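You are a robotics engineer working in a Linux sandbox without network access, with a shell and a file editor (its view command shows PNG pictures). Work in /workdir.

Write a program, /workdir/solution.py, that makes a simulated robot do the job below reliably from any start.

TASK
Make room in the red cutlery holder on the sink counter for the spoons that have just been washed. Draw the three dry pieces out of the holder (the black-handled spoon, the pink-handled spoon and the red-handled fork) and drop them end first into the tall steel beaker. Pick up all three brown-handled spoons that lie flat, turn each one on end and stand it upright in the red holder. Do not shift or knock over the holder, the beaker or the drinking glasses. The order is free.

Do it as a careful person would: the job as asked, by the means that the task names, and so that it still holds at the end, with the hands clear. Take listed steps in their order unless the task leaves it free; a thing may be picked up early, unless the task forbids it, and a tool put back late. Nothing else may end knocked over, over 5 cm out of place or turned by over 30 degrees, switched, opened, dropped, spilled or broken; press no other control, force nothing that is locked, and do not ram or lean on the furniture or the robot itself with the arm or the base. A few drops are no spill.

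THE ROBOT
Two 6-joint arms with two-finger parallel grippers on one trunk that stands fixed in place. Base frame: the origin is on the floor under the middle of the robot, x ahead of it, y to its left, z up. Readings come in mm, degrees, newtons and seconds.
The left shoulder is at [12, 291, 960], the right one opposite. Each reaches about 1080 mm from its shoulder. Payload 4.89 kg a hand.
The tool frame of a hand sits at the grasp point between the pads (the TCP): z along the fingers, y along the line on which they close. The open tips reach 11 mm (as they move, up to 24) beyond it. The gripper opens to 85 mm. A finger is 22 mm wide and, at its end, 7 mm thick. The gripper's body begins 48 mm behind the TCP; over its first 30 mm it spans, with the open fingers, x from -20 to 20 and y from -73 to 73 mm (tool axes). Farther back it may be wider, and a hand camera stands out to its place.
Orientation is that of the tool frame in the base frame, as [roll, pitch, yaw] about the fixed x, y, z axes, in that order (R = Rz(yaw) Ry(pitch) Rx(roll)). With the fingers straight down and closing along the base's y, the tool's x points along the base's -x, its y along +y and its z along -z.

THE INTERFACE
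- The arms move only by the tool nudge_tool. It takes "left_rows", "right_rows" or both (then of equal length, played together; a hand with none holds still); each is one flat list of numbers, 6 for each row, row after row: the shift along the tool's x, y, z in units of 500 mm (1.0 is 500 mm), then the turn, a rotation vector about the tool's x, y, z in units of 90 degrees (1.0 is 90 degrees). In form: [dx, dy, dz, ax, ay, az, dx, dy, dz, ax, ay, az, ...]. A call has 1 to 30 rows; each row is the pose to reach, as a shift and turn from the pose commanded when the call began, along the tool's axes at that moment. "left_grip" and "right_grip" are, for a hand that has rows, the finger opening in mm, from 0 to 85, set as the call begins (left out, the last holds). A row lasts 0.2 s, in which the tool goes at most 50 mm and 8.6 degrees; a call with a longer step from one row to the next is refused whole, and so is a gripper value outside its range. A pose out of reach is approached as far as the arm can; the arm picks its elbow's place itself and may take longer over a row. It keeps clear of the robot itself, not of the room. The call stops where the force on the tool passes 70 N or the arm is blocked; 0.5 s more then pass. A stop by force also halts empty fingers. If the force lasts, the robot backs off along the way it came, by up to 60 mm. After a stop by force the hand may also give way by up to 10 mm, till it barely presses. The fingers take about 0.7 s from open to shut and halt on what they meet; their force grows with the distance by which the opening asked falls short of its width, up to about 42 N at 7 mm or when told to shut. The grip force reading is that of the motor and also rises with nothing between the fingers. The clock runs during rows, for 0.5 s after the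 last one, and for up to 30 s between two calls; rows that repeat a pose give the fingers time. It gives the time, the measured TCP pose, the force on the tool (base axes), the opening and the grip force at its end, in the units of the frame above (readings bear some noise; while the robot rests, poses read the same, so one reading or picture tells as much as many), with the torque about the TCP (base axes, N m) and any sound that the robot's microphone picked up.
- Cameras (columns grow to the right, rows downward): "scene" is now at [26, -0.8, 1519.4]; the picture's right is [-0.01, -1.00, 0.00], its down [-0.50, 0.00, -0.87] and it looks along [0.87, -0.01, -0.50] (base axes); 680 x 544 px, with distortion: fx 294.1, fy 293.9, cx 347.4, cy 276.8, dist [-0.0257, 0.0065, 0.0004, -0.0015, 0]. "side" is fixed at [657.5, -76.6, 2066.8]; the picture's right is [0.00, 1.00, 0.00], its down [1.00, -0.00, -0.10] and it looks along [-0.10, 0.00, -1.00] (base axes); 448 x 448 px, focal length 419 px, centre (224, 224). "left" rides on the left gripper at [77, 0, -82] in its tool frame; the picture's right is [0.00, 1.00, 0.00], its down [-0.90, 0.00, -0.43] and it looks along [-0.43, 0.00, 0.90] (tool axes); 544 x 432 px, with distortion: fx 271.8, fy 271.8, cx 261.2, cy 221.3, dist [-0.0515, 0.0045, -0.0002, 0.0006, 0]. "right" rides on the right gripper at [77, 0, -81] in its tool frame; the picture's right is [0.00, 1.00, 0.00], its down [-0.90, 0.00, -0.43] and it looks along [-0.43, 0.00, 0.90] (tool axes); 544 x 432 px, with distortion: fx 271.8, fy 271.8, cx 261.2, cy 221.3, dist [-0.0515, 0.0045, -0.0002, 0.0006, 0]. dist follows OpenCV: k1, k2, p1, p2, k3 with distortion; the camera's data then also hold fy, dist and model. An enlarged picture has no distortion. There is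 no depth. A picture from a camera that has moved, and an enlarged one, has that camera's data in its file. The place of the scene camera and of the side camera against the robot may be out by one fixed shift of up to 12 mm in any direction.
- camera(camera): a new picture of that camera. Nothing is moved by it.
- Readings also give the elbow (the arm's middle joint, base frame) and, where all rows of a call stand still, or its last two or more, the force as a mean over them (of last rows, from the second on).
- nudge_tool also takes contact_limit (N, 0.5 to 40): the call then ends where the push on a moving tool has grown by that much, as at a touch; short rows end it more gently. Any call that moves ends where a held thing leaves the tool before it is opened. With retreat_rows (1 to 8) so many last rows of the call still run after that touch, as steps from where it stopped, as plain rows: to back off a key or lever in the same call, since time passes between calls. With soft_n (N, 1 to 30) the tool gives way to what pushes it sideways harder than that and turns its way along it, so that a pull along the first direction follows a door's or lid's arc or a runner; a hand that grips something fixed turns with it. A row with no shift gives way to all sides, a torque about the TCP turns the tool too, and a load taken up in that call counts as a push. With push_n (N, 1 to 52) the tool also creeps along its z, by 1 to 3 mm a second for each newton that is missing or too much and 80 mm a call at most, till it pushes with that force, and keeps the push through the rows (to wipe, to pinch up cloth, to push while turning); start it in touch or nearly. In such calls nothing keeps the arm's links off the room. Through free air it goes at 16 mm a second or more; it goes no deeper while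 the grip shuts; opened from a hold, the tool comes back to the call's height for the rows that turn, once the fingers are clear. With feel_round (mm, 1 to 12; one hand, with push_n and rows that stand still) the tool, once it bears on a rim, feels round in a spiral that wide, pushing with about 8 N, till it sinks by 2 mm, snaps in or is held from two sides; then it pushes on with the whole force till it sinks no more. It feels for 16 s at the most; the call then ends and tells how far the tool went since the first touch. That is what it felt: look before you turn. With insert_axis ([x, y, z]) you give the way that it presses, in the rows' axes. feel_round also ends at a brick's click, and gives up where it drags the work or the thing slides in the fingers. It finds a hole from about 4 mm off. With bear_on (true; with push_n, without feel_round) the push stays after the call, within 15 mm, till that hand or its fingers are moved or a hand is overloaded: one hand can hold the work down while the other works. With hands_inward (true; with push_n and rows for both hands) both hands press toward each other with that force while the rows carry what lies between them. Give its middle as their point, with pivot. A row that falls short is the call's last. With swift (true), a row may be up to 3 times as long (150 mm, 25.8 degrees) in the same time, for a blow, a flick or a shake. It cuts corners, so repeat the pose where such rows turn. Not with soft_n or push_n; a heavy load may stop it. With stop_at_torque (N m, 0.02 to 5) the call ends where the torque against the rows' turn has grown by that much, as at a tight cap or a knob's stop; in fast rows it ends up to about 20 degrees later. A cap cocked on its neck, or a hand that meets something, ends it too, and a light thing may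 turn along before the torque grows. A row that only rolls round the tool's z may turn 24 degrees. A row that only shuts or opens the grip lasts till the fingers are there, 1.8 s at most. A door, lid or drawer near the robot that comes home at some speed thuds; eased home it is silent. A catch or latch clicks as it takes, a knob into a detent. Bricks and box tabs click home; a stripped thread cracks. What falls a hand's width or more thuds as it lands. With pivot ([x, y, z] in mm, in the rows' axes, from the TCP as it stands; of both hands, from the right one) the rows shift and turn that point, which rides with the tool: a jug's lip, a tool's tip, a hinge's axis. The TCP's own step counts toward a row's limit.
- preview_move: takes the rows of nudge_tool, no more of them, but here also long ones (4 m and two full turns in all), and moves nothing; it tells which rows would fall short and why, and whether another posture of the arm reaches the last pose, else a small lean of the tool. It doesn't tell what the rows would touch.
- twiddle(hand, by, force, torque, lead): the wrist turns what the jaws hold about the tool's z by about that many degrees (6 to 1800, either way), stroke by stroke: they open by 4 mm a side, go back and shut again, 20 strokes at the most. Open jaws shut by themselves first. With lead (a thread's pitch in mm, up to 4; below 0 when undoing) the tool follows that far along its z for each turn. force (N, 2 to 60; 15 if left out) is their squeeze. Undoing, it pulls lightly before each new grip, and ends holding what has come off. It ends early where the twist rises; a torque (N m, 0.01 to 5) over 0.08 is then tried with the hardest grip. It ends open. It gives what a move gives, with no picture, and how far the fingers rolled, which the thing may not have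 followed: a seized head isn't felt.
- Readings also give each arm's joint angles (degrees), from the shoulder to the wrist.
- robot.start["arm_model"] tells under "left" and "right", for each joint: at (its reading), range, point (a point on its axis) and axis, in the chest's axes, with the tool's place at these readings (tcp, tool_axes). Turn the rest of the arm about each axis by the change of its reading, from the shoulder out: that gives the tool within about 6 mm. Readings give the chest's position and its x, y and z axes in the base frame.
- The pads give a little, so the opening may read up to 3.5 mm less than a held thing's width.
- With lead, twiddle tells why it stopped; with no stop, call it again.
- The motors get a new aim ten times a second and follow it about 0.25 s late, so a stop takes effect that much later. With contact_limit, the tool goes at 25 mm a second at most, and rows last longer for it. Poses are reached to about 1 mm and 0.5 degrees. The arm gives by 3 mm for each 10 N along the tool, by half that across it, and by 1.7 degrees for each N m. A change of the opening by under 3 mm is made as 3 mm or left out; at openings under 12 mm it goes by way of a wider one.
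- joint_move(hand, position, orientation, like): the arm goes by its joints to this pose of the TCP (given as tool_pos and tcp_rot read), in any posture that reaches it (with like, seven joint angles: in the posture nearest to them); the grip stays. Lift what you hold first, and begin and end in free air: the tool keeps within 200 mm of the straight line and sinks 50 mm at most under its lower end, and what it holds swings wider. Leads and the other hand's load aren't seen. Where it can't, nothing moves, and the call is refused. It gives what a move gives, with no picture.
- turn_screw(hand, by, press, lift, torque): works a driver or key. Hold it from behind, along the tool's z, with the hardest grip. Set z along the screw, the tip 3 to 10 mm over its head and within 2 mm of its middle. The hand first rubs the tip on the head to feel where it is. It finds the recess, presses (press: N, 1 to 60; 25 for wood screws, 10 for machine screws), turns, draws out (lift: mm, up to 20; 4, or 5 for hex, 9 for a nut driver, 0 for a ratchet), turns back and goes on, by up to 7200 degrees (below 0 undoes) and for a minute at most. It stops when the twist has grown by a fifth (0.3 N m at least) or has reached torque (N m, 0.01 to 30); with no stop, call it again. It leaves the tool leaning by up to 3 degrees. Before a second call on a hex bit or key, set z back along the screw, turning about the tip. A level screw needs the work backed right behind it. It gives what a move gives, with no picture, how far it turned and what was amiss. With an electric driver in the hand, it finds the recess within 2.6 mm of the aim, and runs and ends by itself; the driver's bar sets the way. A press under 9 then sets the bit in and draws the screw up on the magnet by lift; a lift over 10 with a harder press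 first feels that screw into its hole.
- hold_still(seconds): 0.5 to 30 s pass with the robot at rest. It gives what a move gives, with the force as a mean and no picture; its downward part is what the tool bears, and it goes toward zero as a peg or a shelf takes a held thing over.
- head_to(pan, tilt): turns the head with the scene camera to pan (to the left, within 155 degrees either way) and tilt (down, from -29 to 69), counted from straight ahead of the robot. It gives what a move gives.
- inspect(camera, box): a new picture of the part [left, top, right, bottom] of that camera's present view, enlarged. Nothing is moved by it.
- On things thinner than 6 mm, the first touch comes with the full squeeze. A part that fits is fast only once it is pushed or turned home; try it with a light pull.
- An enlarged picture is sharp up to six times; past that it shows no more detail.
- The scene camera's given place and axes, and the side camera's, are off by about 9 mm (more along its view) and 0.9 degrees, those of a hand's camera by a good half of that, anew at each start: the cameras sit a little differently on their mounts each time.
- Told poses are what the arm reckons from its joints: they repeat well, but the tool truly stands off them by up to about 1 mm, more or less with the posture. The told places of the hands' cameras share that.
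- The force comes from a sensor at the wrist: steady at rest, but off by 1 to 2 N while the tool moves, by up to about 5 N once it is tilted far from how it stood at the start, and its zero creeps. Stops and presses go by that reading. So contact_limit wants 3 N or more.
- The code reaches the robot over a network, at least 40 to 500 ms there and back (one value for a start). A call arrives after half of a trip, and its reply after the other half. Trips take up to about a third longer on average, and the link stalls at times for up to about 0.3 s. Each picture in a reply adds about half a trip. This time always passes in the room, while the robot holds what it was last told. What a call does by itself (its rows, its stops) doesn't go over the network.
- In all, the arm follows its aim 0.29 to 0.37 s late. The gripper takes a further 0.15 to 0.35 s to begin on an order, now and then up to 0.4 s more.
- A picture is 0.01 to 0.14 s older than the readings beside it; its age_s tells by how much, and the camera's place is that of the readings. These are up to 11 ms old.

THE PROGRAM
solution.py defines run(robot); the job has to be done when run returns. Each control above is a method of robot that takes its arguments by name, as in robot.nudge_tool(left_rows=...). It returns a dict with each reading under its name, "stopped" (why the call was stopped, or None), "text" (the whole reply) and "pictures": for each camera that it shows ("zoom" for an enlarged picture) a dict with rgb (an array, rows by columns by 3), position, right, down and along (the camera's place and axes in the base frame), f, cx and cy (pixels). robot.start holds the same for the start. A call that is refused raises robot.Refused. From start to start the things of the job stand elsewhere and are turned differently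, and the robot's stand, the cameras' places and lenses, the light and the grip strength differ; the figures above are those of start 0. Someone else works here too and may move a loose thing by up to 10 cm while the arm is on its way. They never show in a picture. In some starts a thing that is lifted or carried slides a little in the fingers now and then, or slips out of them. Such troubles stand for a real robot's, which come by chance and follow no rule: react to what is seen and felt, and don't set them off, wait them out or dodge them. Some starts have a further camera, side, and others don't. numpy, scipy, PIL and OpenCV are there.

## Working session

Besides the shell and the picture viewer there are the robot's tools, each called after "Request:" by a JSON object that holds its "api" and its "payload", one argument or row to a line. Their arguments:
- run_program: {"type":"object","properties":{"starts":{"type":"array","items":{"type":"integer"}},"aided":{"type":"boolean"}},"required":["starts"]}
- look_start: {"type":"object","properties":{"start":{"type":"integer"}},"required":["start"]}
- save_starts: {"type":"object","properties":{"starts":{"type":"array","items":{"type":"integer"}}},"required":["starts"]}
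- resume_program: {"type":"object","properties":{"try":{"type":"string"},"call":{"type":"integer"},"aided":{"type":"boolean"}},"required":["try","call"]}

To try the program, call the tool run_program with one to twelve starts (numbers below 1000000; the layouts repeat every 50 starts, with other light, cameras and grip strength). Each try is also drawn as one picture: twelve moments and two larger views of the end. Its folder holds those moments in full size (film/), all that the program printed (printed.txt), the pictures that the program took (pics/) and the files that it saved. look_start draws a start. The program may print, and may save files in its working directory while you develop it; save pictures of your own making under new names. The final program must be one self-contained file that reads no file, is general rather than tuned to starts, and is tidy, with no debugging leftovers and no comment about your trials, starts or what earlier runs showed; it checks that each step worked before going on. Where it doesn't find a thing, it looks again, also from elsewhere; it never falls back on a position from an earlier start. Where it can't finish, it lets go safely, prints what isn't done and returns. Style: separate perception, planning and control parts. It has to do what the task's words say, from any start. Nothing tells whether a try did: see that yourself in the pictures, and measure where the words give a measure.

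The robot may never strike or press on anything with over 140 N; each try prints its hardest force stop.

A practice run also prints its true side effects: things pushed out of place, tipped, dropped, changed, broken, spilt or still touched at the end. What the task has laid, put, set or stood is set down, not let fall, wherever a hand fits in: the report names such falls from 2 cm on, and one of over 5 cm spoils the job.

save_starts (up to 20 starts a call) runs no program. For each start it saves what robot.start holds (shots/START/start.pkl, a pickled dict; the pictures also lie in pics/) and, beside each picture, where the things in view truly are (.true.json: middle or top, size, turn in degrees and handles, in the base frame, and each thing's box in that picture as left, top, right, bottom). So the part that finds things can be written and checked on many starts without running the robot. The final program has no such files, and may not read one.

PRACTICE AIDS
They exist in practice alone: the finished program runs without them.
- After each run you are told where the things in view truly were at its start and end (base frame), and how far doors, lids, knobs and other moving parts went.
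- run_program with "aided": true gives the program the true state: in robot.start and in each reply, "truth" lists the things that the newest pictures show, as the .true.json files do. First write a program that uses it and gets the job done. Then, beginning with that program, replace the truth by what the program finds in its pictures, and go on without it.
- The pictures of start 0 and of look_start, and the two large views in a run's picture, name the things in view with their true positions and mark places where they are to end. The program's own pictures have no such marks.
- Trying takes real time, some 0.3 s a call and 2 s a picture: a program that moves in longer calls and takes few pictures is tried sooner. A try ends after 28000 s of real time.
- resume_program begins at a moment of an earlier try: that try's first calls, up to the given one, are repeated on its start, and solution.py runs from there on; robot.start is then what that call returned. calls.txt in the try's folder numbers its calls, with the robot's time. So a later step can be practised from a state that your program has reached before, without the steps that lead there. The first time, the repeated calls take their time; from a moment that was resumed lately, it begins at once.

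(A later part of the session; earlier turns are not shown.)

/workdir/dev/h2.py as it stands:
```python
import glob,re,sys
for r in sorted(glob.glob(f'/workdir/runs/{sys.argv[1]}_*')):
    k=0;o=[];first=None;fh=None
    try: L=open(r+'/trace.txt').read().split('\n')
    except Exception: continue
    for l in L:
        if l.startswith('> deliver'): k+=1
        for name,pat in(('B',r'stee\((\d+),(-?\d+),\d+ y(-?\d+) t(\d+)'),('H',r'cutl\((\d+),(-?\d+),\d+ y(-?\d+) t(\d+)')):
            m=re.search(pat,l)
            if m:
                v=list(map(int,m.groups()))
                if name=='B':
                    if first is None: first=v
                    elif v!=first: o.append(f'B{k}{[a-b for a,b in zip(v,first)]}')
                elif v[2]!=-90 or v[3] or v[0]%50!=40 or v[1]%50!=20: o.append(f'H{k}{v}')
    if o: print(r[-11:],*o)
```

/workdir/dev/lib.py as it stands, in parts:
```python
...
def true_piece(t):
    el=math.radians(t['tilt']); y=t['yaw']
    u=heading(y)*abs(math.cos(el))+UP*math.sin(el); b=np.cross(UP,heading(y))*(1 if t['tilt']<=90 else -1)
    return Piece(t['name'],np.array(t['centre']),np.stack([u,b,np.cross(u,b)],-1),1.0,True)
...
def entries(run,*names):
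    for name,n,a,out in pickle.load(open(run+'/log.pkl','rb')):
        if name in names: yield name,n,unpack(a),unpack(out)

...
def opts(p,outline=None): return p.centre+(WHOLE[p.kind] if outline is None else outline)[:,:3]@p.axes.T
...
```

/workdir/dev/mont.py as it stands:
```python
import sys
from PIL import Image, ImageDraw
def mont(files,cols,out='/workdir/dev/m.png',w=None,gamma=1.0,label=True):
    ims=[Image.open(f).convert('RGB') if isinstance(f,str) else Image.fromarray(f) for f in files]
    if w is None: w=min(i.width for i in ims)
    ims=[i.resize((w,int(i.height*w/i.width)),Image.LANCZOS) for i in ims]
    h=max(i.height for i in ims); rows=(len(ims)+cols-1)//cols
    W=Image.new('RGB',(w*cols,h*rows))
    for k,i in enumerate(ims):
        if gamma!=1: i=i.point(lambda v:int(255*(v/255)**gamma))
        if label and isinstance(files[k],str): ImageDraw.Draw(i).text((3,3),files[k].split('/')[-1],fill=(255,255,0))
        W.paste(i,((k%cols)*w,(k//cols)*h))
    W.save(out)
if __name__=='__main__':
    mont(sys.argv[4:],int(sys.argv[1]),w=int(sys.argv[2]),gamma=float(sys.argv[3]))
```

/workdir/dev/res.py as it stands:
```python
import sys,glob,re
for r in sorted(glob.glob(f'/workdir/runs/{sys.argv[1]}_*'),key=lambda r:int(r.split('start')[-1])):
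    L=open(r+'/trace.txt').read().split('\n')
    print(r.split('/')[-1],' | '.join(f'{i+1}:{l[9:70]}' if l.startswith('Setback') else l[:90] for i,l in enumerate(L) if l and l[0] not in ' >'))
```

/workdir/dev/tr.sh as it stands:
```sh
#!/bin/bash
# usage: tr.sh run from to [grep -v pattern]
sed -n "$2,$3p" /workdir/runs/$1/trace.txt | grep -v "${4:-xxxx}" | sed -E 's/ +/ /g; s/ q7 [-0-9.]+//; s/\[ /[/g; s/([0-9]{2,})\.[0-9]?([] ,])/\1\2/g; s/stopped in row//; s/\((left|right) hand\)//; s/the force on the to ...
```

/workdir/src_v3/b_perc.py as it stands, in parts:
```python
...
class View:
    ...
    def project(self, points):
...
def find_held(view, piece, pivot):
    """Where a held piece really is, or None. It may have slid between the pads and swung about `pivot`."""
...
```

Request:
{"api": "run_program", "payload": {
  "starts": [57,58,60,62,63,64,65,66],
  "aided": true
}}

```text
start 57: the program ran to its end; ended at 469 s after 206 calls; force stops 0; side effects: none; picture: runs/025_start57/film.png
truly, at the start (base frame, mm): spoon middle [791.0, 1.0, 1011.0], turned -1.0 degrees; steel beaker middle [550.0, -276.0, 995.0], turned -50.0 degrees; fork middle [823.0, 3.0, 1016.0], turned 0.0 degrees; spoon middle [804.0, 38.0, 1013.0], turned 16.0 degrees; spoon middle [805.0, 301.0, 927.0], turned 154.0 degrees; spoon middle [580.0, 60.0, 924.0], turned 0.0 degrees; spoon middle [566.0, -28.0, 924.0], turned -173.0 degrees
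truly, at the end (base frame, mm): spoon middle [568.0, -295.0, 1015.0], turned -33.0 degrees; steel beaker middle [550.0, -276.0, 995.0], turned -50.0 degrees; fork middle [559.0, -282.0, 1015.0], turned -32.0 degrees; spoon middle [574.0, -277.0, 1015.0], turned -28.0 degrees; spoon middle [815.0, 65.0, 1015.0], turned -6.0 degrees; cutlery holder top [790.0, 20.0, 924.0], turned -90.0 degrees; spoon middle [804.0, 52.0, 1014.0], turned 0.0 degrees; spoon middle [810.0, -25.0, 1014.0], turned 4.0 degrees
Setback: the fingers closed to 0 mm instead of 30 mm
Done.

start 58: the program ran to its end; ended at 496 s after 212 calls; force stops 0; side effects: none; picture: runs/025_start58/film.png
truly, at the start (base frame, mm): spoon middle [791.0, 1.0, 1011.0], turned -1.0 degrees; steel beaker middle [631.0, -243.0, 995.0], turned 1.0 degrees; fork middle [823.0, 3.0, 1016.0], turned 0.0 degrees; spoon middle [804.0, 39.0, 1013.0], turned 16.0 degrees; spoon middle [810.0, 405.0, 927.0], turned -31.0 degrees; spoon middle [580.0, 60.0, 924.0], turned 0.0 degrees; spoon middle [509.0, -83.0, 924.0], turned -104.0 degrees
truly, at the end (base frame, mm): spoon middle [649.0, -261.0, 1015.0], turned -32.0 degrees; steel beaker middle [631.0, -243.0, 995.0], turned 1.0 degrees; fork middle [641.0, -247.0, 1015.0], turned -31.0 degrees; spoon middle [653.0, -245.0, 1015.0], turned -37.0 degrees; spoon middle [806.0, 53.0, 1014.0], turned 1.0 degrees; spoon middle [815.0, 67.0, 1015.0], turned 0.0 degrees; spoon middle [811.0, -25.0, 1014.0], turned 7.0 degrees
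truly, parts that move: kitchen tap handle turns from 0 (shut) to 90 (open) degrees: -0 at the start, -0 to -0 on the way, -0 at the end; kitchen tap spout turns from -30 (shut) to 30 (open) degrees: 0 at the start, 0 to 0 on the way, 0 at the end
Setback: a spoon slipped out of the fingers
Done.

start 60: the program ran to its end; ended at 454 s after 205 calls; force stops 0; side effects: none; picture: runs/025_start60/film.png
truly, at the start (base frame, mm): spoon middle [741.0, -49.0, 1011.0], turned -1.0 degrees; steel beaker middle [484.0, -316.0, 995.0], turned -55.0 degrees; fork middle [773.0, -47.0, 1016.0], turned 0.0 degrees; spoon middle [754.0, -11.0, 1013.0], turned 16.0 degrees; spoon middle [570.0, 183.0, 927.0], turned 75.0 degrees; cutlery holder top [740.0, -30.0, 924.0], turned -90.0 degrees; spoon middle [582.0, 2.0, 924.0], turned 176.0 degrees; spoon middle [516.0, -143.0, 924.0], turned -62.0 degrees; drinking glass middle [760.0, -277.0, 970.0], turned -90.0 degrees; drinking glass middle [760.0, -393.0, 970.0], turned -90.0 degrees; drinking glass middle [825.0, -335.0, 970.0], turned -90.0 degrees
truly, at the end (base frame, mm): spoon middle [503.0, -333.0, 1015.0], turned -28.0 degrees; steel beaker middle [484.0, -316.0, 995.0], turned -55.0 degrees; fork middle [494.0, -320.0, 1015.0], turned -30.0 degrees; spoon middle [506.0, -316.0, 1015.0], turned -33.0 degrees; spoon middle [762.0, 12.0, 1014.0], turned -11.0 degrees; cutlery holder top [740.0, -30.0, 924.0], turned -90.0 degrees; spoon middle [762.0, -78.0, 1014.0], turned 0.0 degrees; spoon middle [754.0, -63.0, 1014.0], turned -3.0 degrees
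Setback: the fingers closed to 6 mm instead of 30 mm
Done.

start 62: the program ran to its end; ended at 677 s after 278 calls; force stops 0; side effects: none; picture: runs/025_start62/film.png
truly, at the start (base frame, mm): spoon middle [791.0, -49.0, 1011.0], turned -1.0 degrees; steel beaker middle [621.0, -245.0, 995.0], turned 24.0 degrees; fork middle [823.0, -47.0, 1016.0], turned 0.0 degrees; spoon middle [804.0, -11.0, 1013.0], turned 16.0 degrees; spoon middle [784.0, 203.0, 927.0], turned -1.0 degrees; cutlery holder top [790.0, -30.0, 924.0], turned -90.0 degrees; spoon middle [580.0, 10.0, 924.0], turned 0.0 degrees; spoon middle [554.0, -111.0, 924.0], turned -26.0 degrees
truly, at the end (base frame, mm): spoon middle [637.0, -265.0, 1015.0], turned -36.0 degrees; steel beaker middle [621.0, -245.0, 995.0], turned 24.0 degrees; fork middle [631.0, -250.0, 1015.0], turned -31.0 degrees; spoon middle [644.0, -247.0, 1015.0], turned -33.0 degrees; spoon middle [805.0, 3.0, 1014.0], turned 5.0 degrees; cutlery holder top [790.0, -30.0, 924.0], turned -90.0 degrees; spoon middle [815.0, 18.0, 1015.0], turned 0.0 degrees; spoon middle [817.0, -78.0, 1015.0], turned 0.0 degrees
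truly, parts that move: kitchen tap handle turns from 0 (shut) to 90 (open) degrees: -0 at the start, -0 to -0 on the way, -0 at the end; kitchen tap spout turns from -30 (shut) to 30 (open) degrees: 0 at the start, 0 to 0 on the way, 0 at the end
Setback: a spoon slipped out of the fingers
Setback: a spoon slipped out of the fingers
Setback: a spoon slipped out of the fingers
Done.

start 63: the program ran to its end; ended at 720 s after 278 calls; force stops 0; side effects: none; picture: runs/025_start63/film.png
truly, at the start (base frame, mm): spoon middle [741.0, 1.0, 1011.0], turned -1.0 degrees; steel beaker middle [513.0, -206.0, 995.0], turned 21.0 degrees; fork middle [773.0, 3.0, 1016.0], turned 0.0 degrees; spoon middle [754.0, 38.0, 1013.0], turned 16.0 degrees; spoon middle [692.0, 255.0, 927.0], turned 102.0 degrees; cutlery holder top [740.0, 20.0, 924.0], turned -90.0 degrees; spoon middle [500.0, 93.0, 924.0], turned -1.0 degrees; spoon middle [531.0, -63.0, 924.0], turned 176.0 degrees; drinking glass middle [760.0, -227.0, 970.0], turned -90.0 degrees; cutlery holder middle [740.0, 20.0, 1002.0], turned -90.0 degrees
truly, at the end (base frame, mm): spoon middle [536.0, -219.0, 1015.0], turned -16.0 degrees; steel beaker middle [513.0, -206.0, 995.0], turned 21.0 degrees; fork middle [520.0, -211.0, 1014.0], turned -30.0 degrees; spoon middle [531.0, -208.0, 1015.0], turned -4.0 degrees; spoon middle [762.0, 67.0, 1014.0], turned 0.0 degrees; cutlery holder top [740.0, 20.0, 924.0], turned -90.0 degrees; spoon middle [754.0, 52.0, 1014.0], turned 0.0 degrees; spoon middle [762.0, -27.0, 1014.0], turned 3.0 degrees
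truly, parts that move: kitchen tap handle turns from 0 (shut) to 90 (open) degrees: -0 at the start, -0 to -0 on the way, -0 at the end; kitchen tap spout turns from -30 (shut) to 30 (open) degrees: 0 at the start, 0 to 0 on the way, 0 at the end
Setback: a spoon slipped out of the fingers
Setback: there is no room to put the piece in
Setback: there is no room to put the piece in
Done.

start 64: the program ran to its end; ended at 561 s after 238 calls; force stops 0; side effects: none; picture: runs/025_start64/film.png
truly, at the start (base frame, mm): spoon middle [791.0, -49.0, 1011.0], turned -1.0 degrees; steel beaker middle [536.0, -249.0, 995.0], turned -150.0 degrees; fork middle [823.0, -47.0, 1016.0], turned 0.0 degrees; spoon middle [804.0, -11.0, 1013.0], turned 16.0 degrees; spoon middle [771.0, 243.0, 927.0], turned -77.0 degrees; cutlery holder top [790.0, -30.0, 924.0], turned -90.0 degrees; spoon middle [520.0, 17.0, 924.0], turned -92.0 degrees; spoon middle [554.0, -120.0, 924.0], turned 1.0 degrees
truly, at the end (base frame, mm): spoon middle [555.0, -266.0, 1015.0], turned -33.0 degrees; steel beaker middle [536.0, -249.0, 995.0], turned -150.0 degrees; fork middle [560.0, -249.0, 1015.0], turned -29.0 degrees; spoon middle [545.0, -253.0, 1015.0], turned -29.0 degrees; spoon middle [804.0, 2.0, 1014.0], turned 0.0 degrees; cutlery holder top [790.0, -30.0, 924.0], turned -90.0 degrees; spoon middle [811.0, 17.0, 1014.0], turned -4.0 degrees; spoon middle [816.0, -77.0, 1015.0], turned 0.0 degrees
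Setback: a spoon slipped out of the fingers
Done.

start 65: the program ran to its end; ended at 752 s after 312 calls; force stops 0; side effects: none; picture: runs/025_start65/film.png
truly, at the start (base frame, mm): spoon middle [791.0, 51.0, 1011.0], turned -1.0 degrees; steel beaker middle [530.0, -212.0, 995.0], turned -105.0 degrees; fork middle [823.0, 53.0, 1016.0], turned 0.0 degrees; spoon middle [804.0, 88.0, 1013.0], turned 16.0 degrees; spoon middle [746.0, 491.0, 927.0], turned -22.0 degrees; cutlery holder top [790.0, 70.0, 924.0], turned -90.0 degrees; spoon middle [580.0, 110.0, 924.0], turned 0.0 degrees; spoon middle [598.0, -18.0, 924.0], turned 52.0 degrees
truly, at the end (base frame, mm): spoon middle [538.0, -216.0, 1015.0], turned -30.0 degrees; steel beaker middle [530.0, -212.0, 995.0], turned -105.0 degrees; fork middle [554.0, -212.0, 1015.0], turned -23.0 degrees; spoon middle [551.0, -228.0, 1015.0], turned -17.0 degrees; spoon middle [805.0, 105.0, 1014.0], turned 4.0 degrees; cutlery holder top [790.0, 70.0, 924.0], turned -90.0 degrees; spoon middle [816.0, 118.0, 1015.0], turned -4.0 degrees; spoon middle [816.0, 22.0, 1015.0], turned 0.0 degrees
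truly, parts that move: kitchen tap handle turns from 0 (shut) to 90 (open) degrees: -0 at the start, -0 to -0 on the way, -0 at the end; kitchen tap spout turns from -30 (shut) to 30 (open) degrees: 0 at the start, 0 to 0 on the way, 0 at the end
Done.

start 66: the program ran to its end; ended at 519 s after 231 calls; force stops 0; side effects: none; picture: runs/025_start66/film.png
truly, at the start (base frame, mm): spoon middle [841.0, -49.0, 1011.0], turned -1.0 degrees; steel beaker middle [586.0, -270.0, 995.0], turned -103.0 degrees; fork middle [873.0, -47.0, 1016.0], turned 0.0 degrees; spoon middle [854.0, -11.0, 1013.0], turned 16.0 degrees; spoon middle [818.0, 342.0, 927.0], turned -130.0 degrees; spoon middle [630.0, 10.0, 924.0], turned 0.0 degrees; spoon middle [668.0, -120.0, 924.0], turned 141.0 degrees
truly, at the end (base frame, mm): spoon middle [605.0, -286.0, 1015.0], turned -28.0 degrees; steel beaker middle [586.0, -270.0, 995.0], turned -103.0 degrees; fork middle [594.0, -275.0, 1015.0], turned -30.0 degrees; spoon middle [608.0, -270.0, 1015.0], turned -32.0 degrees; spoon middle [864.0, 16.0, 1015.0], turned -4.0 degrees; spoon middle [855.0, 0.0, 1014.0], turned -4.0 degrees; spoon middle [866.0, -79.0, 1015.0], turned 0.0 degrees
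truly, parts that move: kitchen tap handle turns from 0 (shut) to 90 (open) degrees: -0 at the start, -0 to -0 on the way, -0 at the end; kitchen tap spout turns from -30 (shut) to 30 (open) degrees: 0 at the start, 0 to 0 on the way, 0 at the end
Setback: a spoon slipped out of the fingers
Done.
```

```bash
cd /workdir; python3 dev/res.py 025; python3 dev/h2.py 025; for s in 62 63 65; do echo == $s; grep -n "^> \(draw\|pick\|deliver\|lay_down\|search\)\|^Setback" runs/025_start$s/trace.txt | sed 's/> //; s/Setback: /!/' | cut -c1-24 | tr '\n' ' '; echo; done; for r in runs/025_*; do grep -B1 "slipped" $r/trace.txt | grep "#" | sed "s|^|${r#runs/} |" | cut -c1-80; done
```

```text
025_start57 130:the fingers closed to 0 mm instead of 30 mm | Done.
025_start58 35:a spoon slipped out of the fingers | Done.
025_start60 128:the fingers closed to 6 mm instead of 30 mm | Done.
025_start62 66:a spoon slipped out of the fingers | 190:a spoon slipped out of the fingers | 261:a spoon slipped out of the fingers | Done.
025_start63 168:a spoon slipped out of the fingers | 190:there is no room to put the piece in | 217:there is no room to put the piece in | Done.
025_start64 37:a spoon slipped out of the fingers | Done.
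025_start65 Done.
025_start66 219:a spoon slipped out of the fingers | Done.
== 62
26:draw 37:deliver 54:draw 66:!a spoon slipped out  67:draw 79:deliver 96:draw 108:deliver 125:pick 138:lay_down 145:pick 158:deliver 175:pick 188:lay_down 190:!a spoon slipped out 191:pick 203:lay_down 209:pick 222:deliver 240:pick 261:!a spoon slipped out 262:pick 274:lay_down 280:pick 293:deliver 310:search_counter 
== 63
23:draw 34:deliver 53:draw 65:deliver 84:draw 96:deliver 115:pick 128:deliver 145:pick 166:deliver 168:!a spoon slipped out 169:pick 183:deliver 190:!there is no room to 191:lay_down 198:pick 210:deliver 217:!there is no room to 218:lay_down 225:pick 237:deliver 254:pick 267:lay_down 274:pick 287:deliver 305:search_counter 
== 65
26:draw 37:lay_down 44:draw 80:deliver 99:draw 134:deliver 152:draw 182:pick 193:lay_down 199:pick 212:deliver 231:pick 244:lay_down 250:pick 263:deliver 281:pick 302:lay_down 308:pick 321:deliver 340:pick 356:deliver 380:search_counter 
025_start58    #32 t69.6 r [ 801.    -3.3 1163.5   -2.9    0.8   57.2] o 0.0 F [
025_start62    #55 t133.5 r [ 802.1    1.  1176.5    2.3   -0.5   58.2] o 0.0 F 
025_start62    #147 t354.0 r [ 610.9  -50.9  987.8 -161.3   -0.3   -0.1] o 0.0 F
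025_start62    #205 t493.0 l [768.6 204.  988.5 178.8   0.   -0. ] o 0.0 F [0.7,
025_start63    #137 t358.4 l [ 664.   267.4 1080.    81.6   -0.1  -14.3] o 0.0 F
025_start64    #34 t72.2 r [ 797.9  -54.3 1177.4   -5.9    0.4   59.1] o 0.0 F [
025_start66    #175 t389.5 l [ 634.2   64.3 1006.9 -150.     0.2  -31.9] o 0.0 F
```

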